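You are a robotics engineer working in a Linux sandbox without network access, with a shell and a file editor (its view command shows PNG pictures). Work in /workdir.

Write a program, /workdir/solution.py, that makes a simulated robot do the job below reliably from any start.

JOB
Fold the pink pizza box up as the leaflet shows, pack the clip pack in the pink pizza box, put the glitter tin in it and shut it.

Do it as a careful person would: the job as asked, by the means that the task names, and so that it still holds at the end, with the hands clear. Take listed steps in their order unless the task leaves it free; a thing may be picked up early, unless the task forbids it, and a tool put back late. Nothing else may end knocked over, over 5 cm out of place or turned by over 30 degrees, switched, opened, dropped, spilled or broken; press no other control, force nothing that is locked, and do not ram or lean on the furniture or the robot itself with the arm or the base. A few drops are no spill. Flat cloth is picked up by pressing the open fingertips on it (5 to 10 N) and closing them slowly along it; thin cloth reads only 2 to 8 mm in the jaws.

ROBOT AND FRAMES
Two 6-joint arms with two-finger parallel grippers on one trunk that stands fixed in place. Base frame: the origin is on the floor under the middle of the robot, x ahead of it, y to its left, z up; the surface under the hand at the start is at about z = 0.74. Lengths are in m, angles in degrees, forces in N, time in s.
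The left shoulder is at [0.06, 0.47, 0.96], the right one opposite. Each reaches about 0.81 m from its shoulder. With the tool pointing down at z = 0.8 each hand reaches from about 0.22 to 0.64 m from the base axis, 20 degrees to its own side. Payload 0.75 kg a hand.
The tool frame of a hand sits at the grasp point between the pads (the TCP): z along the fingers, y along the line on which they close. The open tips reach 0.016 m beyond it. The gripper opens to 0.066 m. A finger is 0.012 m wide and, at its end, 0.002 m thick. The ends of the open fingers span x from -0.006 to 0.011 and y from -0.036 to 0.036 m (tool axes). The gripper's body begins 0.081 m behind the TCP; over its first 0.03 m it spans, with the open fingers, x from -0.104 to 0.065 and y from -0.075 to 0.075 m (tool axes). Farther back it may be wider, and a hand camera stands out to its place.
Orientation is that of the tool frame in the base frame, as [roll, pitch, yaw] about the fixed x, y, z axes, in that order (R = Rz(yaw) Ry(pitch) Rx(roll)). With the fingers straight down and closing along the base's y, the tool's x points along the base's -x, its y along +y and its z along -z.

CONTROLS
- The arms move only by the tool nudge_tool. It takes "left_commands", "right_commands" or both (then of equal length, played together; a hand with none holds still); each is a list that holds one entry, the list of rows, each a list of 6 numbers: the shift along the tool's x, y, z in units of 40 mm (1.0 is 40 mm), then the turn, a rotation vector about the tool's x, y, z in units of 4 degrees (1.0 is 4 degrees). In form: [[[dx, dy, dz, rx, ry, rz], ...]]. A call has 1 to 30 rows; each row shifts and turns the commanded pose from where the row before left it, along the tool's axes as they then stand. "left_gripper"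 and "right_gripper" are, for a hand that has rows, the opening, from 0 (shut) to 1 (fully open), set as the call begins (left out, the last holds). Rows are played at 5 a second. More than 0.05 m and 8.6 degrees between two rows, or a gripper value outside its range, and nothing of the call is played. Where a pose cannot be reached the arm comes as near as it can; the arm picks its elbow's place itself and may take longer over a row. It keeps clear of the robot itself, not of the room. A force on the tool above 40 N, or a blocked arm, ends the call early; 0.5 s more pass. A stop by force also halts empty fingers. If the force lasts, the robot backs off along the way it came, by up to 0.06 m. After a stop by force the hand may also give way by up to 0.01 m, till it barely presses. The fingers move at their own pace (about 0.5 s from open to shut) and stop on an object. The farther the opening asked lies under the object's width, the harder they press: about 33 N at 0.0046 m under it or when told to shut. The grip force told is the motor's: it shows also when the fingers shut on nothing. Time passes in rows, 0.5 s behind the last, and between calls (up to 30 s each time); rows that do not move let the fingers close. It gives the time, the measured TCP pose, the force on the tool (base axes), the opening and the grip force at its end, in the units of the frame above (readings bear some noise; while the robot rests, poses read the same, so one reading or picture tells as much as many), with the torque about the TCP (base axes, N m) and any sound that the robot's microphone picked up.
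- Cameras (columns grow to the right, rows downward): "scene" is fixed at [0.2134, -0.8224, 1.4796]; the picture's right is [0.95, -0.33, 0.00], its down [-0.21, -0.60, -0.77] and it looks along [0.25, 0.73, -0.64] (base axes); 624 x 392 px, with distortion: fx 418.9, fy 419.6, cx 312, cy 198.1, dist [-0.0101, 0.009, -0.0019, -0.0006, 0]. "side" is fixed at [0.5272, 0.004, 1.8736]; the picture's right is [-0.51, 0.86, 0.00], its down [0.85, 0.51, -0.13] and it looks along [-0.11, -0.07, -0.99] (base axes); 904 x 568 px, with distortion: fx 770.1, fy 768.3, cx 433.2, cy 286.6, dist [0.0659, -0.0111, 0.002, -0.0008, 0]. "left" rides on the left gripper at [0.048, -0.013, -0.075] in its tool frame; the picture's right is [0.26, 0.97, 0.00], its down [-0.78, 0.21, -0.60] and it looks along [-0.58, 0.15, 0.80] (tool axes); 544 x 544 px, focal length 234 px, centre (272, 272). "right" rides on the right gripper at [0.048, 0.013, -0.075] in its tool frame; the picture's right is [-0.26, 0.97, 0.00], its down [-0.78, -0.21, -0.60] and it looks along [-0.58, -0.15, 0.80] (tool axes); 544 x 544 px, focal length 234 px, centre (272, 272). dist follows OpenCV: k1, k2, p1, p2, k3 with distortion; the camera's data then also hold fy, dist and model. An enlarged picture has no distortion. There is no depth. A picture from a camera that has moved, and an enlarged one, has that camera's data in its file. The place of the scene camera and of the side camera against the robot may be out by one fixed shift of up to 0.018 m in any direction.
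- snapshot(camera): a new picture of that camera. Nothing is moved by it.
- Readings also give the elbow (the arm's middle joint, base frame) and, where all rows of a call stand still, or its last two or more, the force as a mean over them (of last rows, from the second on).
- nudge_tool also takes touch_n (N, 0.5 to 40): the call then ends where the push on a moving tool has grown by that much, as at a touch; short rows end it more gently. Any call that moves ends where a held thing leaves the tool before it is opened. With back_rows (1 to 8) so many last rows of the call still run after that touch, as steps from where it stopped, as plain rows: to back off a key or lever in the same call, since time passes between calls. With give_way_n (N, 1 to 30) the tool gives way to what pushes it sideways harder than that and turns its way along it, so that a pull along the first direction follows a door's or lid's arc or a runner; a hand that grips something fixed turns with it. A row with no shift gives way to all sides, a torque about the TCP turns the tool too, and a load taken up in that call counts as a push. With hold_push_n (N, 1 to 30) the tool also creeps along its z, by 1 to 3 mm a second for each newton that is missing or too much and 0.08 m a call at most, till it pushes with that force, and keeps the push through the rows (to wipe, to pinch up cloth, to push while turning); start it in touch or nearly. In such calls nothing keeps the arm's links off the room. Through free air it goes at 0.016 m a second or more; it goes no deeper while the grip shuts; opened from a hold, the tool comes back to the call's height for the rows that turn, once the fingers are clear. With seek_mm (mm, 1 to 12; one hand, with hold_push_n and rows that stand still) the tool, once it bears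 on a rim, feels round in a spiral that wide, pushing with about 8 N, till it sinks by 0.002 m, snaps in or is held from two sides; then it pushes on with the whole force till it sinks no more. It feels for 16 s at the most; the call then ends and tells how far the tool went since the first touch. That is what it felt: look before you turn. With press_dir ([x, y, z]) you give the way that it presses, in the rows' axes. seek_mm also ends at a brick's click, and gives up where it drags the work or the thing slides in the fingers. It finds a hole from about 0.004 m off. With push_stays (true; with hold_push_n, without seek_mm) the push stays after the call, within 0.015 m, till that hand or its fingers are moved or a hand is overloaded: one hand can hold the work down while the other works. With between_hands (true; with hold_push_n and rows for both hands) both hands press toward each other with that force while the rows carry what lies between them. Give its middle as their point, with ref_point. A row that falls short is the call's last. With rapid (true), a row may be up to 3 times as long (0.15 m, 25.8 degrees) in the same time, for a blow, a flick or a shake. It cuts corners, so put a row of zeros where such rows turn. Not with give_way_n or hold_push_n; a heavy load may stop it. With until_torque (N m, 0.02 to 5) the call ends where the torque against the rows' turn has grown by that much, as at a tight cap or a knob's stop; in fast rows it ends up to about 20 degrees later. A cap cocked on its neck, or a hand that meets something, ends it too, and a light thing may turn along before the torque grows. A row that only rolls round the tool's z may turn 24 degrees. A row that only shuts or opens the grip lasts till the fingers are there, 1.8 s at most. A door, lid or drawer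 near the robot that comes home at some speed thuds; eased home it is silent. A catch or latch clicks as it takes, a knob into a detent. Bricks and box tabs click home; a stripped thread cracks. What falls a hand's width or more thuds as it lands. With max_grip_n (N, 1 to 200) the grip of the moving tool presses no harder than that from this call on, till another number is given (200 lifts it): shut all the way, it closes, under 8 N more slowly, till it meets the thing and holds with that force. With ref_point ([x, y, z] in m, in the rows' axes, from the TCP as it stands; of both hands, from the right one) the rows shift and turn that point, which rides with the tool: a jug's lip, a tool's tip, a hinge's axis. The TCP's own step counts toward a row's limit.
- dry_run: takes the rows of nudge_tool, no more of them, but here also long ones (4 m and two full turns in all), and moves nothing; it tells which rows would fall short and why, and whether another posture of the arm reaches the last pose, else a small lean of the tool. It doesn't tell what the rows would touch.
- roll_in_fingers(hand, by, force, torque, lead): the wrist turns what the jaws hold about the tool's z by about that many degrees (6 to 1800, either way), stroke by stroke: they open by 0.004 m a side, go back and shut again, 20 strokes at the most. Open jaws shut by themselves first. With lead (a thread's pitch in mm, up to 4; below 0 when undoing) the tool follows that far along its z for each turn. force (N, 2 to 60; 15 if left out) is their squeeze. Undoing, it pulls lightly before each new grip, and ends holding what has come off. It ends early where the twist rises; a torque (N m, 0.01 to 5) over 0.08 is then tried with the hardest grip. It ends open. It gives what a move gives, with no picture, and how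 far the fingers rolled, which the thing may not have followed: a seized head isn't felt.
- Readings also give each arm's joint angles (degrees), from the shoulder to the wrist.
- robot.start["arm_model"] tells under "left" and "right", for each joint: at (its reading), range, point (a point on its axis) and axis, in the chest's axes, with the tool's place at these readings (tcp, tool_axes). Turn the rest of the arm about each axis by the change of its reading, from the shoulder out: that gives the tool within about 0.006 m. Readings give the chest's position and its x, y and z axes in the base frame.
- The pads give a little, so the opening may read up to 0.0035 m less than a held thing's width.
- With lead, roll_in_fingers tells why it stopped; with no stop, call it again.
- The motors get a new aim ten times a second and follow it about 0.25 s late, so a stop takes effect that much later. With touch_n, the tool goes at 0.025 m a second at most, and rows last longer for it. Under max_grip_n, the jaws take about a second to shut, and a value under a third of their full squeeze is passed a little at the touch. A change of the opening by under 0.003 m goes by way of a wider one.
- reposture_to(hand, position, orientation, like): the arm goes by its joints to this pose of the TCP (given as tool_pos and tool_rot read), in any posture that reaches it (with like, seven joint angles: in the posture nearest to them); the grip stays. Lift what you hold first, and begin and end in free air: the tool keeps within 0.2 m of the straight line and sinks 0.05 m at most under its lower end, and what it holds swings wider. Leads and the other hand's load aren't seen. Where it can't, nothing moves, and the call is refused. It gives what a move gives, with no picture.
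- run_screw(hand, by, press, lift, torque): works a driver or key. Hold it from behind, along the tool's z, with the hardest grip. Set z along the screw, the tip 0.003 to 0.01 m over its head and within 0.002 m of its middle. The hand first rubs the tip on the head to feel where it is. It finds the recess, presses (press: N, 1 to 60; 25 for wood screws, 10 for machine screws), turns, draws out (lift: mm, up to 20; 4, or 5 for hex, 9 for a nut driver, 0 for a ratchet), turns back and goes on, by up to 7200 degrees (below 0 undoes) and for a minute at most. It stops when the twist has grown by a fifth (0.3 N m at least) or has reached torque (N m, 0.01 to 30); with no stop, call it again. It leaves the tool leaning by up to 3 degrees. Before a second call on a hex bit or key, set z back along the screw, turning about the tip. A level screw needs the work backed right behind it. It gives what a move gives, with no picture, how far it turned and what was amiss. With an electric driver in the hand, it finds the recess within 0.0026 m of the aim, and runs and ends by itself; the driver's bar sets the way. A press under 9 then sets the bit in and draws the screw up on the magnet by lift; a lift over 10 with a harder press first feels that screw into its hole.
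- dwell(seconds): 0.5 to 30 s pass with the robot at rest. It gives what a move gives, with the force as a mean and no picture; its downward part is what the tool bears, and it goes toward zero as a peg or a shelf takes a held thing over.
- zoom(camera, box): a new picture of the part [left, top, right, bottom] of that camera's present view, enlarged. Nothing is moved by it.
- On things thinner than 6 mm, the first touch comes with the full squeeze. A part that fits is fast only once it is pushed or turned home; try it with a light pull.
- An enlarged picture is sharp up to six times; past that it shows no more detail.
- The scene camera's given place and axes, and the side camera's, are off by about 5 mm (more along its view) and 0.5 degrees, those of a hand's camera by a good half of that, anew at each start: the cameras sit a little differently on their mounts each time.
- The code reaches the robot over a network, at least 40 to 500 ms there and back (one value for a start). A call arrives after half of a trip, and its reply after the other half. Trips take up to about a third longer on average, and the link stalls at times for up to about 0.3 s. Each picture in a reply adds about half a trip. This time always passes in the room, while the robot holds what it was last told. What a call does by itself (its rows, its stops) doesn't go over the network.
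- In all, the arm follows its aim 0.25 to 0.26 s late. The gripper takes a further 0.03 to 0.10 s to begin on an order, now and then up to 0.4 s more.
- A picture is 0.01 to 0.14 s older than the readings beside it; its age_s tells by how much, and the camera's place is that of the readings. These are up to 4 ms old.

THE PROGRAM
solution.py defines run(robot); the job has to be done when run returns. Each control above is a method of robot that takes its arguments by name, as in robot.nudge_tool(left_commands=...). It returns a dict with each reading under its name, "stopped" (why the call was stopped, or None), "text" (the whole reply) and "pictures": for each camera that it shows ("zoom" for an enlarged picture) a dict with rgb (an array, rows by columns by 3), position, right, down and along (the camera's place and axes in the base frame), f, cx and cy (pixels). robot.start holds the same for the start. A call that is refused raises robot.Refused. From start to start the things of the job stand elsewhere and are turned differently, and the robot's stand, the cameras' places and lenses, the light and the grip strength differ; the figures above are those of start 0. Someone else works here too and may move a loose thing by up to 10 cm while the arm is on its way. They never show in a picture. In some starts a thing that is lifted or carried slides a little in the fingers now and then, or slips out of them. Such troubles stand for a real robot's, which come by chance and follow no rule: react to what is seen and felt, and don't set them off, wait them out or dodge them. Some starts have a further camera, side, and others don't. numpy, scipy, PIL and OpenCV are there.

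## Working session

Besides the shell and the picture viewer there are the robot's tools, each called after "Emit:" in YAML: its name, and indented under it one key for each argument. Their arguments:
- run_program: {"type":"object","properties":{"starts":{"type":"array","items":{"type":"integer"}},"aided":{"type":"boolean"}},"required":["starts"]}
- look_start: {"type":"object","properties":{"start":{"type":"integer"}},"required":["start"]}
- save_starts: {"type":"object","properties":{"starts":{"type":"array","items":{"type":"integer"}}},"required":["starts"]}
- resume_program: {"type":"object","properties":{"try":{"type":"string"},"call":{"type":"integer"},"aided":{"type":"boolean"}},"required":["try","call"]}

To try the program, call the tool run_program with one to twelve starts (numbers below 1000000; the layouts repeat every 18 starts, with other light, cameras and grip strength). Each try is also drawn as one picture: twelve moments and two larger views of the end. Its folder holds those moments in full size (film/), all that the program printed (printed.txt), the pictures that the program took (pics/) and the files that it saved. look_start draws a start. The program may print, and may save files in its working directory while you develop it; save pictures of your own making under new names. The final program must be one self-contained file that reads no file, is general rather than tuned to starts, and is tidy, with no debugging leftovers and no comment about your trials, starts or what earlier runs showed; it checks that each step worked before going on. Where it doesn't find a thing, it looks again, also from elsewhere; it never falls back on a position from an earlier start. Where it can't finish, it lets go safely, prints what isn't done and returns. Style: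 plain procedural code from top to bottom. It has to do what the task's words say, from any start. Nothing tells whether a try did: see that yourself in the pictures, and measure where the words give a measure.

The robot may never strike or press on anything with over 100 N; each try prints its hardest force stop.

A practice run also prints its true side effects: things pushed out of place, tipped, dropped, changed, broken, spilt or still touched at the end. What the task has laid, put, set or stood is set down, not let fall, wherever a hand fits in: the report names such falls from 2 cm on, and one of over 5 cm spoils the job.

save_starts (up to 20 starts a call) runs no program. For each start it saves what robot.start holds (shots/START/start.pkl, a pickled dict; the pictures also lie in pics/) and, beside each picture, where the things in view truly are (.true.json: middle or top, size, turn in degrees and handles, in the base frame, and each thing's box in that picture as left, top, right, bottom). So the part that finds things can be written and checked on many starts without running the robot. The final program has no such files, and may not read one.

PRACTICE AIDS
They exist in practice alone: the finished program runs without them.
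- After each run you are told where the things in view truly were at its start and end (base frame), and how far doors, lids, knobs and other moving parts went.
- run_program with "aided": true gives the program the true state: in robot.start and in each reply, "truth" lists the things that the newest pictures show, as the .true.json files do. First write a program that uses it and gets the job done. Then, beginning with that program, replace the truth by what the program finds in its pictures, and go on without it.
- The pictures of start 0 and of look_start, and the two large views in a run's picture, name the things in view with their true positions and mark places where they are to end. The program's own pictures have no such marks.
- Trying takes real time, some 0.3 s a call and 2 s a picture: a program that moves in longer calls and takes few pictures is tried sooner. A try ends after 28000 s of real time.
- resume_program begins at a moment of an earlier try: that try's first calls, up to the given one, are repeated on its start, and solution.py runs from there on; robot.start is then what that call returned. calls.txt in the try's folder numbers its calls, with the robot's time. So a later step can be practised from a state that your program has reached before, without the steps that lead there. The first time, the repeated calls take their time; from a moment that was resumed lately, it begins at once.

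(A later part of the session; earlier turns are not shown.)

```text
truly, parts that move: pink pizza box left side turns from 90 (shut) to 0 (open) degrees: 0 at the start, 0 to 148.6 on the way, 89.5 at the end; pink pizza box left front ear turns from 90 (shut) to 0 (open) degrees: -0 at the start, -30.2 to 167.6 on the way, 89.6 at the end; pink pizza box front wall turns from 90 (shut) to 0 (open) degrees: -0 at the start, -0.6 to 90.6 on the way, 89.5 at the end; pink pizza box left back ear turns from 90 (shut) to 0 (open) degrees: 0 at the start, -30.7 to 165 on the way, 89.6 at the end; pink pizza box back wall turns from 90 (shut) to 0 (open) degrees: -0 at the start, -0.2 to 90.6 on the way, 89.9 at the end; pink pizza box wall top turns from 90 (shut) to 0 (open) degrees: -0 at the start, -0.6 to 97.9 on the way, 80.8 at the end; pink pizza box inner wall turns from 90 (shut) to 0 (open) degrees: 0 at the start, 0 to 110.2 on the way, 98.2 at the end; pink pizza box right side turns from 90 (shut) to 0 (open) degrees: 0 at the start, 0 to 156.3 on the way, 90.1 at the end
The box is folded, packed and shut.

start 315: the program ran to its end; ended at 830 s after 542 calls; force stops 3, the hardest at 45 N; side effects: none; picture: runs/046_start315/film.png
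truly, at the start (base frame, m): pink pizza box middle [0.342, -0.159, 0.741], turned 161.0 degrees; clip pack middle [0.538, 0.189, 0.754], turned -101.0 degrees; pink pizza box inside top [0.341, -0.16, 0.743], turned 161.0 degrees; glitter tin middle [0.418, 0.221, 0.754], turned -115.0 degrees; pink pizza box inner wall middle [0.402, 0.018, 0.741], turned to 0.0 degrees (shut 90.0, open 0.0); pink pizza box right front ear middle [0.266, 0.007, 0.741], turned to 0.0 degrees (shut 90.0, open 0.0); pink pizza box wall top middle [0.393, -0.008, 0.741], turned to -0.0 degrees (shut 90.0, open 0.0); pink pizza box front wall middle [0.384, -0.034, 0.741], turned to -0.0 degrees (shut 90.0, open 0.0); goods tray middle [0.485, 0.203, 0.745], turned -105.0 degrees; pink pizza box right side middle [0.223, -0.118, 0.741], turned to 0.0 degrees (shut 90.0, open 0.0); pink pizza box left side middle [0.461, -0.2, 0.741], turned to 0.0 degrees (shut 90.0, open 0.0); pink pizza box back wall middle [0.299, -0.283, 0.741], turned to -0.0 degrees (shut 90.0, open 0.0); pink pizza box left front ear middle [0.504, -0.074, 0.741], turned to -0.0 degrees (shut 90.0, open 0.0); pink pizza box right back ear middle [0.18, -0.242, 0.741], turned to 0.0 degrees (shut 90.0, open 0.0); pink pizza box left back ear middle [0.419, -0.323, 0.741], turned to 0.0 degrees (shut 90.0, open 0.0); pink pizza box lid middle [0.259, -0.402, 0.741], turned to -0.0 degrees (shut 90.0, open 0.0)
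truly, at the end (base frame, m): pink pizza box middle [0.392, -0.097, 0.741], turned -179.0 degrees; clip pack middle [0.348, -0.095, 0.753], turned -179.0 degrees; pink pizza box inside top [0.392, -0.099, 0.743], turned -179.0 degrees; glitter tin middle [0.431, -0.062, 0.753], turned -38.0 degrees; pink pizza box wall top middle [0.391, 0.006, 0.791], turned to 81.4 degrees (shut 90.0, open 0.0); goods tray middle [0.485, 0.203, 0.745], turned -105.0 degrees; pink pizza box right front ear middle [0.319, 0.005, 0.766], turned to 89.6 degrees (shut 90.0, open 0.0); pink pizza box front wall middle [0.391, 0.01, 0.766], turned to 89.5 degrees (shut 90.0, open 0.0); pink pizza box inner wall middle [0.391, 0.002, 0.767], turned to 97.6 degrees (shut 90.0, open 0.0); pink pizza box lid flap middle [0.391, -0.001, 0.764], turned to 88.7 degrees (shut 90.0, open 0.0); pink pizza box right back ear middle [0.319, -0.201, 0.766], turned to 89.7 degrees (shut 90.0, open 0.0); pink pizza box back wall middle [0.394, -0.204, 0.766], turned to 90.2 degrees (shut 90.0, open 0.0); pink pizza box left front ear middle [0.463, 0.007, 0.766], turned to 89.6 degrees (shut 90.0, open 0.0); pink pizza box left back ear middle [0.468, -0.2, 0.766], turned to 89.7 degrees (shut 90.0, open 0.0); pink pizza box lid middle [0.392, -0.102, 0.787], turned to 91.6 degrees (shut 90.0, open 0.0); pink pizza box right side middle [0.291, -0.098, 0.766], turned to 89.9 degrees (shut 90.0, open 0.0)
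truly, parts that move: pink pizza box inner wall turns from 90 (shut) to 0 (open) degrees: 0 at the start, 0 to 106.6 on the way, 97.6 at the end; pink pizza box right front ear turns from 90 (shut) to 0 (open) degrees: 0 at the start, -76.9 to 172 on the way, 89.6 at the end; pink pizza box wall top turns from 90 (shut) to 0 (open) degrees: -0 at the start, -0.4 to 97.5 on the way, 81.4 at the end; pink pizza box front wall turns from 90 (shut) to 0 (open) degrees: -0 at the start, -0.3 to 90.6 on the way, 89.5 at the end; pink pizza box right side turns from 90 (shut) to 0 (open) degrees: 0 at the start, 0 to 161.8 on the way, 89.9 at the end; pink pizza box left side turns from 90 (shut) to 0 (open) degrees: 0 at the start, 0 to 148.2 on the way, 89.6 at the end; pink pizza box back wall turns from 90 (shut) to 0 (open) degrees: -0 at the start, -0.5 to 90.6 on the way, 90.2 at the end; pink pizza box left front ear turns from 90 (shut) to 0 (open) degrees: -0 at the start, -26.8 to 166 on the way, 89.6 at the end
The box is folded, packed and shut.

start 316: the program ran to its end; ended at 770 s after 544 calls; force stops 6, the hardest at 45 N; side effects: none; picture: runs/046_start316/film.png
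truly, at the start (base frame, m): pink pizza box middle [0.344, -0.058, 0.741], turned -166.0 degrees; clip pack middle [0.417, 0.264, 0.754], turned -103.0 degrees; pink pizza box inside top [0.344, -0.06, 0.743], turned -166.0 degrees; glitter tin middle [0.297, 0.3, 0.754], turned -117.0 degrees; pink pizza box right side middle [0.222, -0.09, 0.741], turned to 0.0 degrees (shut 90.0, open 0.0); goods tray middle [0.364, 0.28, 0.745], turned -107.0 degrees; pink pizza box right front ear middle [0.189, 0.039, 0.741], turned to -0.0 degrees (shut 90.0, open 0.0); pink pizza box inner wall middle [0.297, 0.123, 0.741], turned to 0.0 degrees (shut 90.0, open 0.0); pink pizza box front wall middle [0.311, 0.069, 0.741], turned to -0.0 degrees (shut 90.0, open 0.0); pink pizza box right back ear middle [0.254, -0.216, 0.741], turned to 0.0 degrees (shut 90.0, open 0.0); pink pizza box back wall middle [0.377, -0.185, 0.741], turned to -0.0 degrees (shut 90.0, open 0.0); pink pizza box wall top middle [0.304, 0.096, 0.741], turned to -0.0 degrees (shut 90.0, open 0.0); pink pizza box left front ear middle [0.433, 0.102, 0.741], turned to -0.0 degrees (shut 90.0, open 0.0); pink pizza box left side middle [0.466, -0.027, 0.741], turned to 0.0 degrees (shut 90.0, open 0.0); pink pizza box left back ear middle [0.498, -0.153, 0.741], turned to 0.0 degrees (shut 90.0, open 0.0); pink pizza box right lid wing middle [0.296, -0.34, 0.741], turned to 0.0 degrees (shut 90.0, open 0.0)
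truly, at the end (base frame, m): pink pizza box middle [0.396, -0.098, 0.741], turned -179.0 degrees; clip pack middle [0.353, -0.095, 0.753], turned 1.0 degrees; glitter tin middle [0.438, -0.064, 0.753], turned -42.0 degrees; goods tray middle [0.364, 0.28, 0.745], turned -107.0 degrees; pink pizza box wall top middle [0.394, 0.005, 0.791], turned to 80.4 degrees (shut 90.0, open 0.0); pink pizza box right front ear middle [0.322, 0.004, 0.766], turned to 89.6 degrees (shut 90.0, open 0.0); pink pizza box right back ear middle [0.323, -0.203, 0.766], turned to 89.9 degrees (shut 90.0, open 0.0); pink pizza box front wall middle [0.394, 0.009, 0.766], turned to 89.5 degrees (shut 90.0, open 0.0); pink pizza box inner wall middle [0.394, 0.001, 0.768], turned to 98.6 degrees (shut 90.0, open 0.0); pink pizza box back wall middle [0.397, -0.205, 0.766], turned to 90.4 degrees (shut 90.0, open 0.0); pink pizza box lid flap middle [0.394, -0.002, 0.764], turned to 88.9 degrees (shut 90.0, open 0.0); pink pizza box left front ear middle [0.467, 0.006, 0.766], turned to 89.6 degrees (shut 90.0, open 0.0); pink pizza box left back ear middle [0.472, -0.2, 0.766], turned to 90.3 degrees (shut 90.0, open 0.0); pink pizza box lid middle [0.396, -0.103, 0.787], turned to 91.5 degrees (shut 90.0, open 0.0); pink pizza box right lid wing middle [0.3, -0.102, 0.768], turned to 92.3 degrees (shut 90.0, open 0.0); pink pizza box right side middle [0.294, -0.1, 0.766], turned to 90.0 degrees (shut 90.0, open 0.0)
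truly, parts that move: pink pizza box right side turns from 90 (shut) to 0 (open) degrees: 0 at the start, 0 to 159.1 on the way, 90 at the end; pink pizza box right front ear turns from 90 (shut) to 0 (open) degrees: -0 at the start, -70.5 to 171.6 on the way, 89.6 at the end; pink pizza box inner wall turns from 90 (shut) to 0 (open) degrees: 0 at the start, 0 to 109.7 on the way, 98.6 at the end; pink pizza box front wall turns from 90 (shut) to 0 (open) degrees: -0 at the start, -0.4 to 90.6 on the way, 89.5 at the end; pink pizza box right back ear turns from 90 (shut) to 0 (open) degrees: 0 at the start, -70.4 to 171.7 on the way, 89.9 at the end; pink pizza box back wall turns from 90 (shut) to 0 (open) degrees: -0 at the start, -0.2 to 90.6 on the way, 90.4 at the end; pink pizza box wall top turns from 90 (shut) to 0 (open) degrees: -0 at the start, -0.4 to 97.7 on the way, 80.4 at the end; pink pizza box left front ear turns from 90 (shut) to 0 (open) degrees: -0 at the start, -27.9 to 168.3 on the way, 89.6 at the end
The box is folded, packed and shut.

start 317: the program ran to its end; ended at 953 s after 571 calls; force stops 4, the hardest at 46 N; side effects: none; picture: runs/046_start317/film.png
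truly, at the start (base frame, m): pink pizza box middle [0.309, -0.148, 0.741], turned -179.0 degrees; clip pack middle [0.384, 0.26, 0.754], turned -49.0 degrees; pink pizza box inside top [0.309, -0.15, 0.743], turned -179.0 degrees; glitter tin middle [0.284, 0.185, 0.754], turned -63.0 degrees; pink pizza box left side middle [0.435, -0.145, 0.741], turned to 0.0 degrees (shut 90.0, open 0.0); goods tray middle [0.34, 0.227, 0.745], turned -53.0 degrees; pink pizza box left back ear middle [0.438, -0.276, 0.741], turned to 0.0 degrees (shut 90.0, open 0.0); pink pizza box inner wall middle [0.305, 0.039, 0.741], turned to 0.0 degrees (shut 90.0, open 0.0); pink pizza box back wall middle [0.312, -0.279, 0.741], turned to -0.0 degrees (shut 90.0, open 0.0); pink pizza box wall top middle [0.305, 0.011, 0.741], turned to -0.0 degrees (shut 90.0, open 0.0); pink pizza box front wall middle [0.306, -0.017, 0.741], turned to -0.0 degrees (shut 90.0, open 0.0); pink pizza box left front ear middle [0.432, -0.013, 0.741], turned to -0.0 degrees (shut 90.0, open 0.0); pink pizza box right side middle [0.183, -0.151, 0.741], turned to 0.0 degrees (shut 90.0, open 0.0); box leaflet middle [0.637, -0.301, 0.873], turned -95.0 degrees; pink pizza box right back ear middle [0.186, -0.281, 0.741], turned to 0.0 degrees (shut 90.0, open 0.0); pink pizza box right front ear middle [0.18, -0.018, 0.741], turned to -0.0 degrees (shut 90.0, open 0.0)
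truly, at the end (base frame, m): pink pizza box middle [0.4, -0.095, 0.741], turned -179.0 degrees; clip pack middle [0.358, -0.095, 0.753], turned -179.0 degrees; pink pizza box inside top [0.4, -0.097, 0.743], turned -179.0 degrees; glitter tin middle [0.442, -0.061, 0.753], turned 14.0 degrees; goods tray middle [0.34, 0.227, 0.745], turned -53.0 degrees; pink pizza box wall top middle [0.397, 0.008, 0.791], turned to 83.3 degrees (shut 90.0, open 0.0); pink pizza box right front ear middle [0.325, 0.007, 0.765], turned to 89.6 degrees (shut 90.0, open 0.0); pink pizza box front wall middle [0.397, 0.012, 0.766], turned to 89.5 degrees (shut 90.0, open 0.0); pink pizza box inner wall middle [0.397, 0.005, 0.767], turned to 95.8 degrees (shut 90.0, open 0.0); pink pizza box lid flap middle [0.397, 0.001, 0.765], turned to 88.6 degrees (shut 90.0, open 0.0); pink pizza box right back ear middle [0.329, -0.2, 0.765], turned to 89.6 degrees (shut 90.0, open 0.0); pink pizza box back wall middle [0.402, -0.202, 0.766], turned to 89.9 degrees (shut 90.0, open 0.0); pink pizza box left front ear middle [0.469, 0.01, 0.766], turned to 89.6 degrees (shut 90.0, open 0.0); pink pizza box left back ear middle [0.476, -0.197, 0.766], turned to 89.6 degrees (shut 90.0, open 0.0); pink pizza box lid middle [0.4, -0.1, 0.788], turned to 91.7 degrees (shut 90.0, open 0.0); pink pizza box right side middle [0.299, -0.098, 0.766], turned to 91.3 degrees (shut 90.0, open 0.0)
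truly, parts that move: pink pizza box left side turns from 90 (shut) to 0 (open) degrees: 0 at the start, 0 to 148.5 on the way, 89.6 at the end; pink pizza box left back ear turns from 90 (shut) to 0 (open) degrees: 0 at the start, -29.2 to 169.1 on the way, 89.6 at the end; pink pizza box inner wall turns from 90 (shut) to 0 (open) degrees: 0 at the start, 0 to 112.4 on the way, 95.8 at the end; pink pizza box back wall turns from 90 (shut) to 0 (open) degrees: -0 at the start, -0.2 to 90.6 on the way, 89.9 at the end; pink pizza box wall top turns from 90 (shut) to 0 (open) degrees: -0 at the start, -0.5 to 98 on the way, 83.3 at the end; pink pizza box front wall turns from 90 (shut) to 0 (open) degrees: -0 at the start, -0.4 to 90.6 on the way, 89.5 at the end; pink pizza box left front ear turns from 90 (shut) to 0 (open) degrees: -0 at the start, -28.7 to 168.8 on the way, 89.6 at the end; pink pizza box right side turns from 90 (shut) to 0 (open) degrees: 0 at the start, 0 to 160.9 on the way, 91.3 at the end
The box is folded, packed and shut.

start 318: the program ran to its end; ended at 745 s after 513 calls; force stops 3, the hardest at 45 N; side effects: none; picture: runs/046_start318/film.png
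truly, at the start (base frame, m): pink pizza box middle [0.384, -0.129, 0.741], turned 151.0 degrees; clip pack middle [0.544, 0.258, 0.754], turned -33.0 degrees; pink pizza box inside top [0.383, -0.131, 0.743], turned 151.0 degrees; glitter tin middle [0.469, 0.159, 0.754], turned -47.0 degrees; pink pizza box right side middle [0.274, -0.068, 0.741], turned to 0.0 degrees (shut 90.0, open 0.0); pink pizza box back wall middle [0.32, -0.244, 0.741], turned to -0.0 degrees (shut 90.0, open 0.0); pink pizza box right back ear middle [0.21, -0.182, 0.741], turned to 0.0 degrees (shut 90.0, open 0.0); pink pizza box front wall middle [0.448, -0.015, 0.741], turned to -0.0 degrees (shut 90.0, open 0.0); pink pizza box right front ear middle [0.339, 0.048, 0.741], turned to 0.0 degrees (shut 90.0, open 0.0); pink pizza box left side middle [0.494, -0.191, 0.741], turned to 0.0 degrees (shut 90.0, open 0.0); pink pizza box wall top middle [0.462, 0.01, 0.741], turned to -0.0 degrees (shut 90.0, open 0.0); pink pizza box inner wall middle [0.475, 0.033, 0.741], turned to 0.0 degrees (shut 90.0, open 0.0); pink pizza box left back ear middle [0.43, -0.305, 0.741], turned to 0.0 degrees (shut 90.0, open 0.0); pink pizza box left front ear middle [0.558, -0.075, 0.741], turned to -0.0 degrees (shut 90.0, open 0.0); pink pizza box lid middle [0.258, -0.354, 0.741], turned to -0.0 degrees (shut 90.0, open 0.0); pink pizza box right lid wing middle [0.155, -0.3, 0.741], turned to 0.0 degrees (shut 90.0, open 0.0)
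truly, at the end (base frame, m): pink pizza box middle [0.399, -0.091, 0.741], turned -177.0 degrees; clip pack middle [0.356, -0.09, 0.753], turned -178.0 degrees; pink pizza box inside top [0.399, -0.093, 0.743], turned -177.0 degrees; glitter tin middle [0.438, -0.055, 0.753], turned 31.0 degrees; pink pizza box wall top middle [0.394, 0.012, 0.791], turned to 82.1 degrees (shut 90.0, open 0.0); pink pizza box right front ear middle [0.322, 0.009, 0.766], turned to 89.6 degrees (shut 90.0, open 0.0); pink pizza box front wall middle [0.394, 0.015, 0.766], turned to 89.5 degrees (shut 90.0, open 0.0); pink pizza box inner wall middle [0.395, 0.008, 0.767], turned to 97.0 degrees (shut 90.0, open 0.0); goods tray middle [0.511, 0.214, 0.745], turned -37.0 degrees; pink pizza box lid flap middle [0.395, 0.005, 0.765], turned to 88.8 degrees (shut 90.0, open 0.0); pink pizza box right back ear middle [0.33, -0.198, 0.766], turned to 89.6 degrees (shut 90.0, open 0.0); pink pizza box back wall middle [0.404, -0.198, 0.766], turned to 90.0 degrees (shut 90.0, open 0.0); pink pizza box left front ear middle [0.467, 0.016, 0.766], turned to 89.6 degrees (shut 90.0, open 0.0); pink pizza box left back ear middle [0.478, -0.191, 0.766], turned to 89.6 degrees (shut 90.0, open 0.0); pink pizza box lid middle [0.4, -0.096, 0.788], turned to 91.5 degrees (shut 90.0, open 0.0); pink pizza box right side middle [0.298, -0.096, 0.766], turned to 89.4 degrees (shut 90.0, open 0.0)
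truly, parts that move: pink pizza box right side turns from 90 (shut) to 0 (open) degrees: 0 at the start, 0 to 153.8 on the way, 89.4 at the end; pink pizza box back wall turns from 90 (shut) to 0 (open) degrees: -0 at the start, -0.2 to 90.6 on the way, 90 at the end; pink pizza box right back ear turns from 90 (shut) to 0 (open) degrees: 0 at the start, -52 to 170.2 on the way, 89.6 at the end; pink pizza box front wall turns from 90 (shut) to 0 (open) degrees: -0 at the start, -0.9 to 90.6 on the way, 89.5 at the end; pink pizza box right front ear turns from 90 (shut) to 0 (open) degrees: 0 at the start, -52 to 171.3 on the way, 89.6 at the end; pink pizza box left side turns from 90 (shut) to 0 (open) degrees: 0 at the start, 0 to 149.4 on the way, 89.5 at the end; pink pizza box wall top turns from 90 (shut) to 0 (open) degrees: -0 at the start, -0.9 to 98 on the way, 82.1 at the end; pink pizza box inner wall turns from 90 (shut) to 0 (open) degrees: 0 at the start, 0 to 109.1 on the way, 97 at the end
The box is folded, packed and shut.

start 319: the program ran to its end; ended at 765 s after 538 calls; force stops 1, the hardest at 43 N; side effects: none; picture: runs/046_start319/film.png
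truly, at the start (base frame, m): pink pizza box middle [0.315, -0.177, 0.741], turned -169.0 degrees; clip pack middle [0.421, 0.137, 0.754], turned -143.0 degrees; pink pizza box inside top [0.315, -0.178, 0.743], turned -169.0 degrees; glitter tin middle [0.352, 0.241, 0.754], turned -157.0 degrees; pink pizza box left side middle [0.438, -0.152, 0.741], turned to 0.0 degrees (shut 90.0, open 0.0); pink pizza box back wall middle [0.341, -0.305, 0.741], turned to -0.0 degrees (shut 90.0, open 0.0); pink pizza box left back ear middle [0.464, -0.28, 0.741], turned to 0.0 degrees (shut 90.0, open 0.0); goods tray middle [0.391, 0.182, 0.745], turned -147.0 degrees; pink pizza box front wall middle [0.289, -0.048, 0.741], turned to -0.0 degrees (shut 90.0, open 0.0); pink pizza box left front ear middle [0.412, -0.022, 0.741], turned to -0.0 degrees (shut 90.0, open 0.0); pink pizza box right side middle [0.191, -0.201, 0.741], turned to 0.0 degrees (shut 90.0, open 0.0); pink pizza box wall top middle [0.284, -0.021, 0.741], turned to -0.0 degrees (shut 90.0, open 0.0); pink pizza box right back ear middle [0.217, -0.33, 0.741], turned to 0.0 degrees (shut 90.0, open 0.0); pink pizza box inner wall middle [0.278, 0.006, 0.741], turned to 0.0 degrees (shut 90.0, open 0.0); pink pizza box right front ear middle [0.165, -0.071, 0.741], turned to -0.0 degrees (shut 90.0, open 0.0); pink pizza box lid middle [0.365, -0.429, 0.741], turned to 0.0 degrees (shut 90.0, open 0.0)
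truly, at the end (base frame, m): pink pizza box middle [0.396, -0.088, 0.741], turned -177.0 degrees; clip pack middle [0.354, -0.086, 0.753], turned -177.0 degrees; pink pizza box inside top [0.396, -0.09, 0.743], turned -177.0 degrees; glitter tin middle [0.439, -0.052, 0.753], turned -79.0 degrees; goods tray middle [0.391, 0.182, 0.745], turned -147.0 degrees; pink pizza box wall top middle [0.391, 0.015, 0.791], turned to 80.3 degrees (shut 90.0, open 0.0); pink pizza box right front ear middle [0.319, 0.011, 0.766], turned to 89.6 degrees (shut 90.0, open 0.0); pink pizza box front wall middle [0.391, 0.018, 0.766], turned to 89.5 degrees (shut 90.0, open 0.0); pink pizza box inner wall middle [0.391, 0.011, 0.768], turned to 98.7 degrees (shut 90.0, open 0.0); pink pizza box lid flap middle [0.391, 0.008, 0.764], turned to 88.4 degrees (shut 90.0, open 0.0); pink pizza box right back ear middle [0.327, -0.195, 0.766], turned to 89.6 degrees (shut 90.0, open 0.0); pink pizza box back wall middle [0.401, -0.195, 0.766], turned to 90.0 degrees (shut 90.0, open 0.0); pink pizza box left front ear middle [0.463, 0.018, 0.766], turned to 89.6 degrees (shut 90.0, open 0.0); pink pizza box lid middle [0.396, -0.093, 0.787], turned to 91.9 degrees (shut 90.0, open 0.0); pink pizza box right side middle [0.294, -0.093, 0.766], turned to 89.9 degrees (shut 90.0, open 0.0); pink pizza box right lid wing middle [0.3, -0.095, 0.768], turned to 92.0 degrees (shut 90.0, open 0.0)
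truly, parts that move: pink pizza box left side turns from 90 (shut) to 0 (open) degrees: 0 at the start, 0 to 149.4 on the way, 90.1 at the end; pink pizza box back wall turns from 90 (shut) to 0 (open) degrees: -0 at the start, -0.3 to 90.6 on the way, 90 at the end; pink pizza box left back ear turns from 90 (shut) to 0 (open) degrees: 0 at the start, -29.3 to 171.5 on the way, 89.6 at the end; pink pizza box front wall turns from 90 (shut) to 0 (open) degrees: -0 at the start, -0.7 to 90.6 on the way, 89.5 at the end; pink pizza box left front ear turns from 90 (shut) to 0 (open) degrees: -0 at the start, -29 to 169.3 on the way, 89.6 at the end; pink pizza box right side turns from 90 (shut) to 0 (open) degrees: 0 at the start, 0 to 160.8 on the way, 89.9 at the end; pink pizza box wall top turns from 90 (shut) to 0 (open) degrees: -0 at the start, -0.4 to 98.2 on the way, 80.3 at the end; pink pizza box right back ear turns from 90 (shut) to 0 (open) degrees: 0 at the start, -70.7 to 167.8 on the way, 89.6 at the end
The box is folded, packed and shut.

start 320: the program ran to its end; ended at 742 s after 524 calls; force stops 2, the hardest at 45 N; side effects: none; picture: runs/046_start320/film.png
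truly, at the start (base frame, m): pink pizza box middle [0.344, -0.098, 0.741], turned 172.0 degrees; clip pack middle [0.412, 0.201, 0.754], turned 103.0 degrees; pink pizza box inside top [0.344, -0.1, 0.743], turned 172.0 degrees; glitter tin middle [0.535, 0.221, 0.754], turned 89.0 degrees; pink pizza box back wall middle [0.326, -0.228, 0.741], turned to -0.0 degrees (shut 90.0, open 0.0); pink pizza box right side middle [0.219, -0.081, 0.741], turned to 0.0 degrees (shut 90.0, open 0.0); pink pizza box inner wall middle [0.37, 0.086, 0.741], turned to 0.0 degrees (shut 90.0, open 0.0); pink pizza box wall top middle [0.366, 0.059, 0.741], turned to -0.0 degrees (shut 90.0, open 0.0); pink pizza box left side middle [0.469, -0.116, 0.741], turned to 0.0 degrees (shut 90.0, open 0.0); pink pizza box front wall middle [0.363, 0.032, 0.741], turned to -0.0 degrees (shut 90.0, open 0.0); pink pizza box right front ear middle [0.238, 0.051, 0.741], turned to -0.0 degrees (shut 90.0, open 0.0); pink pizza box right back ear middle [0.201, -0.21, 0.741], turned to 0.0 degrees (shut 90.0, open 0.0); pink pizza box left back ear middle [0.451, -0.245, 0.741], turned to 0.0 degrees (shut 90.0, open 0.0); goods tray middle [0.466, 0.21, 0.745], turned 99.0 degrees; pink pizza box left front ear middle [0.487, 0.015, 0.741], turned to -0.0 degrees (shut 90.0, open 0.0); pink pizza box lid middle [0.308, -0.353, 0.741], turned to 0.0 degrees (shut 90.0, open 0.0)
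truly, at the end (base frame, m): pink pizza box middle [0.395, -0.091, 0.741], turned -176.0 degrees; clip pack middle [0.35, -0.089, 0.753], turned -176.0 degrees; pink pizza box inside top [0.395, -0.093, 0.743], turned -176.0 degrees; glitter tin middle [0.435, -0.056, 0.753], turned 124.0 degrees; goods tray middle [0.466, 0.21, 0.745], turned 99.0 degrees; pink pizza box wall top middle [0.387, 0.012, 0.791], turned to 81.0 degrees (shut 90.0, open 0.0); pink pizza box right front ear middle [0.315, 0.006, 0.766], turned to 89.6 degrees (shut 90.0, open 0.0); pink pizza box front wall middle [0.387, 0.015, 0.766], turned to 89.5 degrees (shut 90.0, open 0.0); pink pizza box inner wall middle [0.388, 0.008, 0.767], turned to 98.1 degrees (shut 90.0, open 0.0); pink pizza box right back ear middle [0.329, -0.2, 0.766], turned to 89.5 degrees (shut 90.0, open 0.0); pink pizza box lid flap middle [0.388, 0.004, 0.764], turned to 86.3 degrees (shut 90.0, open 0.0); pink pizza box back wall middle [0.403, -0.198, 0.766], turned to 88.2 degrees (shut 90.0, open 0.0); pink pizza box left front ear middle [0.459, 0.017, 0.766], turned to 89.6 degrees (shut 90.0, open 0.0); pink pizza box left back ear middle [0.477, -0.189, 0.766], turned to 89.5 degrees (shut 90.0, open 0.0); pink pizza box lid middle [0.396, -0.098, 0.787], turned to 93.6 degrees (shut 90.0, open 0.0); pink pizza box right side middle [0.294, -0.099, 0.766], turned to 90.1 degrees (shut 90.0, open 0.0)
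truly, parts that move: pink pizza box back wall turns from 90 (shut) to 0 (open) degrees: -0 at the start, -0.3 to 90.6 on the way, 88.2 at the end; pink pizza box right side turns from 90 (shut) to 0 (open) degrees: 0 at the start, 0 to 159.4 on the way, 90.1 at the end; pink pizza box inner wall turns from 90 (shut) to 0 (open) degrees: 0 at the start, 0 to 110 on the way, 98.1 at the end; pink pizza box wall top turns from 90 (shut) to 0 (open) degrees: -0 at the start, -0.5 to 98.1 on the way, 81 at the end; pink pizza box left side turns from 90 (shut) to 0 (open) degrees: 0 at the start, 0 to 148.6 on the way, 89.5 at the end; pink pizza box front wall turns from 90 (shut) to 0 (open) degrees: -0 at the start, -0.5 to 90.6 on the way, 89.5 at the end; pink pizza box right front ear turns from 90 (shut) to 0 (open) degrees: -0 at the start, -64 to 172 on the way, 89.6 at the end; pink pizza box right back ear turns from 90 (shut) to 0 (open) degrees: 0 at the start, -64.4 to 171.2 on the way, 89.5 at the end
The box is folded, packed and shut.

start 321: the program ran to its end; ended at 817 s after 570 calls; force stops 3, the hardest at 40 N; side effects: none; picture: runs/046_start321/film.png
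truly, at the start (base frame, m): pink pizza box middle [0.416, -0.098, 0.741], turned 167.0 degrees; clip pack middle [0.368, 0.289, 0.754], turned 97.0 degrees; pink pizza box inside top [0.416, -0.1, 0.743], turned 167.0 degrees; glitter tin middle [0.492, 0.296, 0.754], turned 83.0 degrees; pink pizza box right side middle [0.293, -0.07, 0.741], turned to 0.0 degrees (shut 90.0, open 0.0); pink pizza box right front ear middle [0.323, 0.059, 0.741], turned to -0.0 degrees (shut 90.0, open 0.0); pink pizza box front wall middle [0.446, 0.029, 0.741], turned to -0.0 degrees (shut 90.0, open 0.0); pink pizza box right back ear middle [0.264, -0.198, 0.741], turned to 0.0 degrees (shut 90.0, open 0.0); goods tray middle [0.423, 0.292, 0.745], turned 93.0 degrees; pink pizza box wall top middle [0.452, 0.057, 0.741], turned to -0.0 degrees (shut 90.0, open 0.0); pink pizza box back wall middle [0.387, -0.226, 0.741], turned to -0.0 degrees (shut 90.0, open 0.0); pink pizza box inner wall middle [0.458, 0.083, 0.741], turned to 0.0 degrees (shut 90.0, open 0.0); pink pizza box left side middle [0.539, -0.127, 0.741], turned to 0.0 degrees (shut 90.0, open 0.0); pink pizza box left front ear middle [0.569, 0.002, 0.741], turned to -0.0 degrees (shut 90.0, open 0.0); pink pizza box left back ear middle [0.51, -0.254, 0.741], turned to 0.0 degrees (shut 90.0, open 0.0); pink pizza box right lid wing middle [0.245, -0.326, 0.741], turned to 0.0 degrees (shut 90.0, open 0.0)
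truly, at the end (base frame, m): pink pizza box middle [0.388, -0.096, 0.741], turned -178.0 degrees; clip pack middle [0.345, -0.096, 0.753], turned -178.0 degrees; pink pizza box inside top [0.389, -0.098, 0.743], turned -178.0 degrees; glitter tin middle [0.428, -0.063, 0.753], turned 161.0 degrees; goods tray middle [0.423, 0.292, 0.745], turned 93.0 degrees; pink pizza box wall top middle [0.384, 0.007, 0.791], turned to 81.6 degrees (shut 90.0, open 0.0); pink pizza box right front ear middle [0.312, 0.004, 0.766], turned to 89.6 degrees (shut 90.0, open 0.0); pink pizza box front wall middle [0.384, 0.01, 0.766], turned to 89.5 degrees (shut 90.0, open 0.0); pink pizza box right back ear middle [0.319, -0.203, 0.766], turned to 89.6 degrees (shut 90.0, open 0.0); pink pizza box inner wall middle [0.384, 0.003, 0.767], turned to 97.5 degrees (shut 90.0, open 0.0); pink pizza box lid flap middle [0.385, 0.0, 0.765], turned to 88.8 degrees (shut 90.0, open 0.0); pink pizza box back wall middle [0.393, -0.203, 0.766], turned to 90.0 degrees (shut 90.0, open 0.0); pink pizza box left front ear middle [0.457, 0.01, 0.766], turned to 89.6 degrees (shut 90.0, open 0.0); pink pizza box left back ear middle [0.467, -0.197, 0.766], turned to 89.6 degrees (shut 90.0, open 0.0); pink pizza box lid middle [0.389, -0.101, 0.788], turned to 91.5 degrees (shut 90.0, open 0.0); pink pizza box right lid wing middle [0.293, -0.102, 0.768], turned to 93.1 degrees (shut 90.0, open 0.0)
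truly, parts that move: pink pizza box right side turns from 90 (shut) to 0 (open) degrees: 0 at the start, 0 to 147.7 on the way, 90.6 at the end; pink pizza box right front ear turns from 90 (shut) to 0 (open) degrees: -0 at the start, -27.8 to 171.5 on the way, 89.6 at the end; pink pizza box front wall turns from 90 (shut) to 0 (open) degrees: -0 at the start, -0.6 to 90.6 on the way, 89.5 at the end; pink pizza box right back ear turns from 90 (shut) to 0 (open) degrees: 0 at the start, -27.9 to 172 on the way, 89.6 at the end; pink pizza box wall top turns from 90 (shut) to 0 (open) degrees: -0 at the start, -0.4 to 97.9 on the way, 81.6 at the end; pink pizza box back wall turns from 90 (shut) to 0 (open) degrees: -0 at the start, -0.3 to 90.6 on the way, 90 at the end; pink pizza box inner wall turns from 90 (shut) to 0 (open) degrees: 0 at the start, 0 to 109.3 on the way, 97.5 at the end; pink pizza box left side turns from 90 (shut) to 0 (open) degrees: 0 at the start, 0 to 152.9 on the way, 89.5 at the end
Setback at the inner wall and its tabs: the inner wall does not go down.
The box is folded, packed and shut.

start 322: the program ran to its end; ended at 975 s after 618 calls; force stops 7, the hardest at 45 N; side effects: none; picture: runs/046_start322/film.png
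truly, at the start (base frame, m): pink pizza box middle [0.259, -0.037, 0.741], turned 179.0 degrees; clip pack middle [0.476, 0.237, 0.754], turned -119.0 degrees; pink pizza box inside top [0.259, -0.039, 0.743], turned 179.0 degrees; glitter tin middle [0.372, 0.306, 0.754], turned -133.0 degrees; goods tray middle [0.43, 0.267, 0.745], turned -123.0 degrees; pink pizza box left side middle [0.385, -0.04, 0.741], turned to 0.0 degrees (shut 90.0, open 0.0); pink pizza box left front ear middle [0.387, 0.093, 0.741], turned to -0.0 degrees (shut 90.0, open 0.0); pink pizza box inner wall middle [0.262, 0.149, 0.741], turned to 0.0 degrees (shut 90.0, open 0.0); pink pizza box wall top middle [0.262, 0.122, 0.741], turned to -0.0 degrees (shut 90.0, open 0.0); pink pizza box left back ear middle [0.383, -0.17, 0.741], turned to 0.0 degrees (shut 90.0, open 0.0); pink pizza box front wall middle [0.261, 0.094, 0.741], turned to -0.0 degrees (shut 90.0, open 0.0); pink pizza box back wall middle [0.257, -0.169, 0.741], turned to -0.0 degrees (shut 90.0, open 0.0); pink pizza box left lid wing middle [0.371, -0.3, 0.741], turned to 0.0 degrees (shut 90.0, open 0.0); pink pizza box lid middle [0.255, -0.295, 0.741], turned to 0.0 degrees (shut 90.0, open 0.0); box leaflet middle [0.695, -0.137, 0.873], turned -84.0 degrees
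truly, at the end (base frame, m): pink pizza box middle [0.395, -0.092, 0.741], turned -176.0 degrees; clip pack middle [0.35, -0.088, 0.753], turned 3.0 degrees; glitter tin middle [0.431, -0.053, 0.753], turned -53.0 degrees; goods tray middle [0.43, 0.267, 0.745], turned -123.0 degrees; pink pizza box wall top middle [0.388, 0.011, 0.791], turned to 82.6 degrees (shut 90.0, open 0.0); pink pizza box front wall middle [0.388, 0.015, 0.766], turned to 89.5 degrees (shut 90.0, open 0.0); pink pizza box inner wall middle [0.388, 0.008, 0.767], turned to 96.5 degrees (shut 90.0, open 0.0); pink pizza box lid flap middle [0.388, 0.004, 0.768], turned to 88.7 degrees (shut 90.0, open 0.0); pink pizza box right back ear middle [0.328, -0.2, 0.766], turned to 89.5 degrees (shut 90.0, open 0.0); pink pizza box back wall middle [0.402, -0.199, 0.766], turned to 89.2 degrees (shut 90.0, open 0.0); pink pizza box left front ear middle [0.46, 0.016, 0.766], turned to 89.6 degrees (shut 90.0, open 0.0); pink pizza box left back ear middle [0.476, -0.19, 0.766], turned to 89.5 degrees (shut 90.0, open 0.0); pink pizza box lid middle [0.395, -0.097, 0.789], turned to 91.4 degrees (shut 90.0, open 0.0); pink pizza box right lid wing middle [0.3, -0.101, 0.77], turned to 93.7 degrees (shut 90.0, open 0.0); pink pizza box right side middle [0.294, -0.099, 0.766], turned to 89.8 degrees (shut 90.0, open 0.0); pink pizza box left lid wing middle [0.49, -0.088, 0.77], turned to 95.9 degrees (shut 90.0, open 0.0)
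truly, parts that move: pink pizza box left side turns from 90 (shut) to 0 (open) degrees: 0 at the start, 0 to 149.7 on the way, 89.9 at the end; pink pizza box left front ear turns from 90 (shut) to 0 (open) degrees: -0 at the start, -32.1 to 163.7 on the way, 89.6 at the end; pink pizza box inner wall turns from 90 (shut) to 0 (open) degrees: 0 at the start, 0 to 107.5 on the way, 96.5 at the end; pink pizza box wall top turns from 90 (shut) to 0 (open) degrees: -0 at the start, -0.5 to 97.5 on the way, 82.6 at the end; pink pizza box left back ear turns from 90 (shut) to 0 (open) degrees: 0 at the start, -32.7 to 169.2 on the way, 89.5 at the end; pink pizza box front wall turns from 90 (shut) to 0 (open) degrees: -0 at the start, -0.1 to 90.6 on the way, 89.5 at the end; pink pizza box back wall turns from 90 (shut) to 0 (open) degrees: -0 at the start, -0.2 to 90.6 on the way, 89.2 at the end; pink pizza box left lid wing turns from 90 (shut) to 0 (open) degrees: 0 at the start, 0 to 168.5 on the way, 95.9 at the end
The box is folded, packed and shut.

start 323: the program ran to its end; ended at 771 s after 519 calls; force stops 2, the hardest at 40 N; side effects: none; picture: runs/046_start323/film.png
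truly, at the start (base frame, m): pink pizza box middle [0.391, -0.077, 0.741], turned 179.0 degrees; clip pack middle [0.44, 0.299, 0.754], turned -63.0 degrees; pink pizza box inside top [0.391, -0.079, 0.743], turned 179.0 degrees; glitter tin middle [0.325, 0.251, 0.754], turned -77.0 degrees; pink pizza box right side middle [0.265, -0.076, 0.741], turned to 0.0 degrees (shut 90.0, open 0.0); pink pizza box back wall middle [0.39, -0.208, 0.741], turned to -0.0 degrees (shut 90.0, open 0.0); pink pizza box right back ear middle [0.264, -0.207, 0.741], turned to 0.0 degrees (shut 90.0, open 0.0); pink pizza box front wall middle [0.392, 0.054, 0.741], turned to -0.0 degrees (shut 90.0, open 0.0); pink pizza box right front ear middle [0.266, 0.056, 0.741], turned to -0.0 degrees (shut 90.0, open 0.0); goods tray middle [0.39, 0.278, 0.745], turned -67.0 degrees; pink pizza box left side middle [0.517, -0.078, 0.741], turned to 0.0 degrees (shut 90.0, open 0.0); pink pizza box wall top middle [0.392, 0.082, 0.741], turned to -0.0 degrees (shut 90.0, open 0.0); pink pizza box left back ear middle [0.516, -0.209, 0.741], turned to 0.0 degrees (shut 90.0, open 0.0); pink pizza box inner wall middle [0.392, 0.109, 0.741], turned to 0.0 degrees (shut 90.0, open 0.0); pink pizza box lid middle [0.389, -0.334, 0.741], turned to 0.0 degrees (shut 90.0, open 0.0); pink pizza box right lid wing middle [0.272, -0.337, 0.741], turned to 0.0 degrees (shut 90.0, open 0.0)
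truly, at the end (base frame, m): pink pizza box middle [0.398, -0.098, 0.741], turned -178.0 degrees; clip pack middle [0.355, -0.096, 0.753], turned -178.0 degrees; pink pizza box inside top [0.398, -0.1, 0.743], turned -178.0 degrees; glitter tin middle [0.44, -0.067, 0.753], turned 1.0 degrees; goods tray middle [0.39, 0.277, 0.745], turned -67.0 degrees; pink pizza box wall top middle [0.394, 0.005, 0.791], turned to 82.8 degrees (shut 90.0, open 0.0); pink pizza box right front ear middle [0.322, 0.002, 0.766], turned to 89.6 degrees (shut 90.0, open 0.0); pink pizza box front wall middle [0.394, 0.008, 0.766], turned to 89.5 degrees (shut 90.0, open 0.0); pink pizza box right back ear middle [0.328, -0.204, 0.766], turned to 89.7 degrees (shut 90.0, open 0.0); pink pizza box inner wall middle [0.395, 0.001, 0.767], turned to 96.3 degrees (shut 90.0, open 0.0); pink pizza box lid flap middle [0.395, -0.002, 0.764], turned to 88.6 degrees (shut 90.0, open 0.0); pink pizza box back wall middle [0.402, -0.205, 0.766], turned to 90.1 degrees (shut 90.0, open 0.0); pink pizza box left front ear middle [0.466, 0.008, 0.766], turned to 89.6 degrees (shut 90.0, open 0.0); pink pizza box left back ear middle [0.476, -0.199, 0.766], turned to 89.7 degrees (shut 90.0, open 0.0); pink pizza box lid middle [0.398, -0.103, 0.787], turned to 91.7 degrees (shut 90.0, open 0.0); pink pizza box right lid wing middle [0.301, -0.104, 0.768], turned to 90.3 degrees (shut 90.0, open 0.0)
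truly, parts that move: pink pizza box right side turns from 90 (shut) to 0 (open) degrees: 0 at the start, 0 to 148.2 on the way, 89.5 at the end; pink pizza box back wall turns from 90 (shut) to 0 (open) degrees: -0 at the start, -0.4 to 90.6 on the way, 90.1 at the end; pink pizza box right back ear turns from 90 (shut) to 0 (open) degrees: 0 at the start, -31.5 to 167.5 on the way, 89.7 at the end; pink pizza box front wall turns from 90 (shut) to 0 (open) degrees: -0 at the start, -0.4 to 90.6 on the way, 89.5 at the end; pink pizza box right front ear turns from 90 (shut) to 0 (open) degrees: -0 at the start, -31.3 to 172 on the way, 89.6 at the end; pink pizza box left side turns from 90 (shut) to 0 (open) degrees: 0 at the start, 0 to 149.5 on the way, 90.3 at the end; pink pizza box wall top turns from 90 (shut) to 0 (open) degrees: -0 at the start, -0.4 to 98.2 on the way, 82.8 at the end; pink pizza box left back ear turns from 90 (shut) to 0 (open) degrees: 0 at the start, -32.5 to 172 on the way, 89.7 at the end
The box is folded, packed and shut.
```

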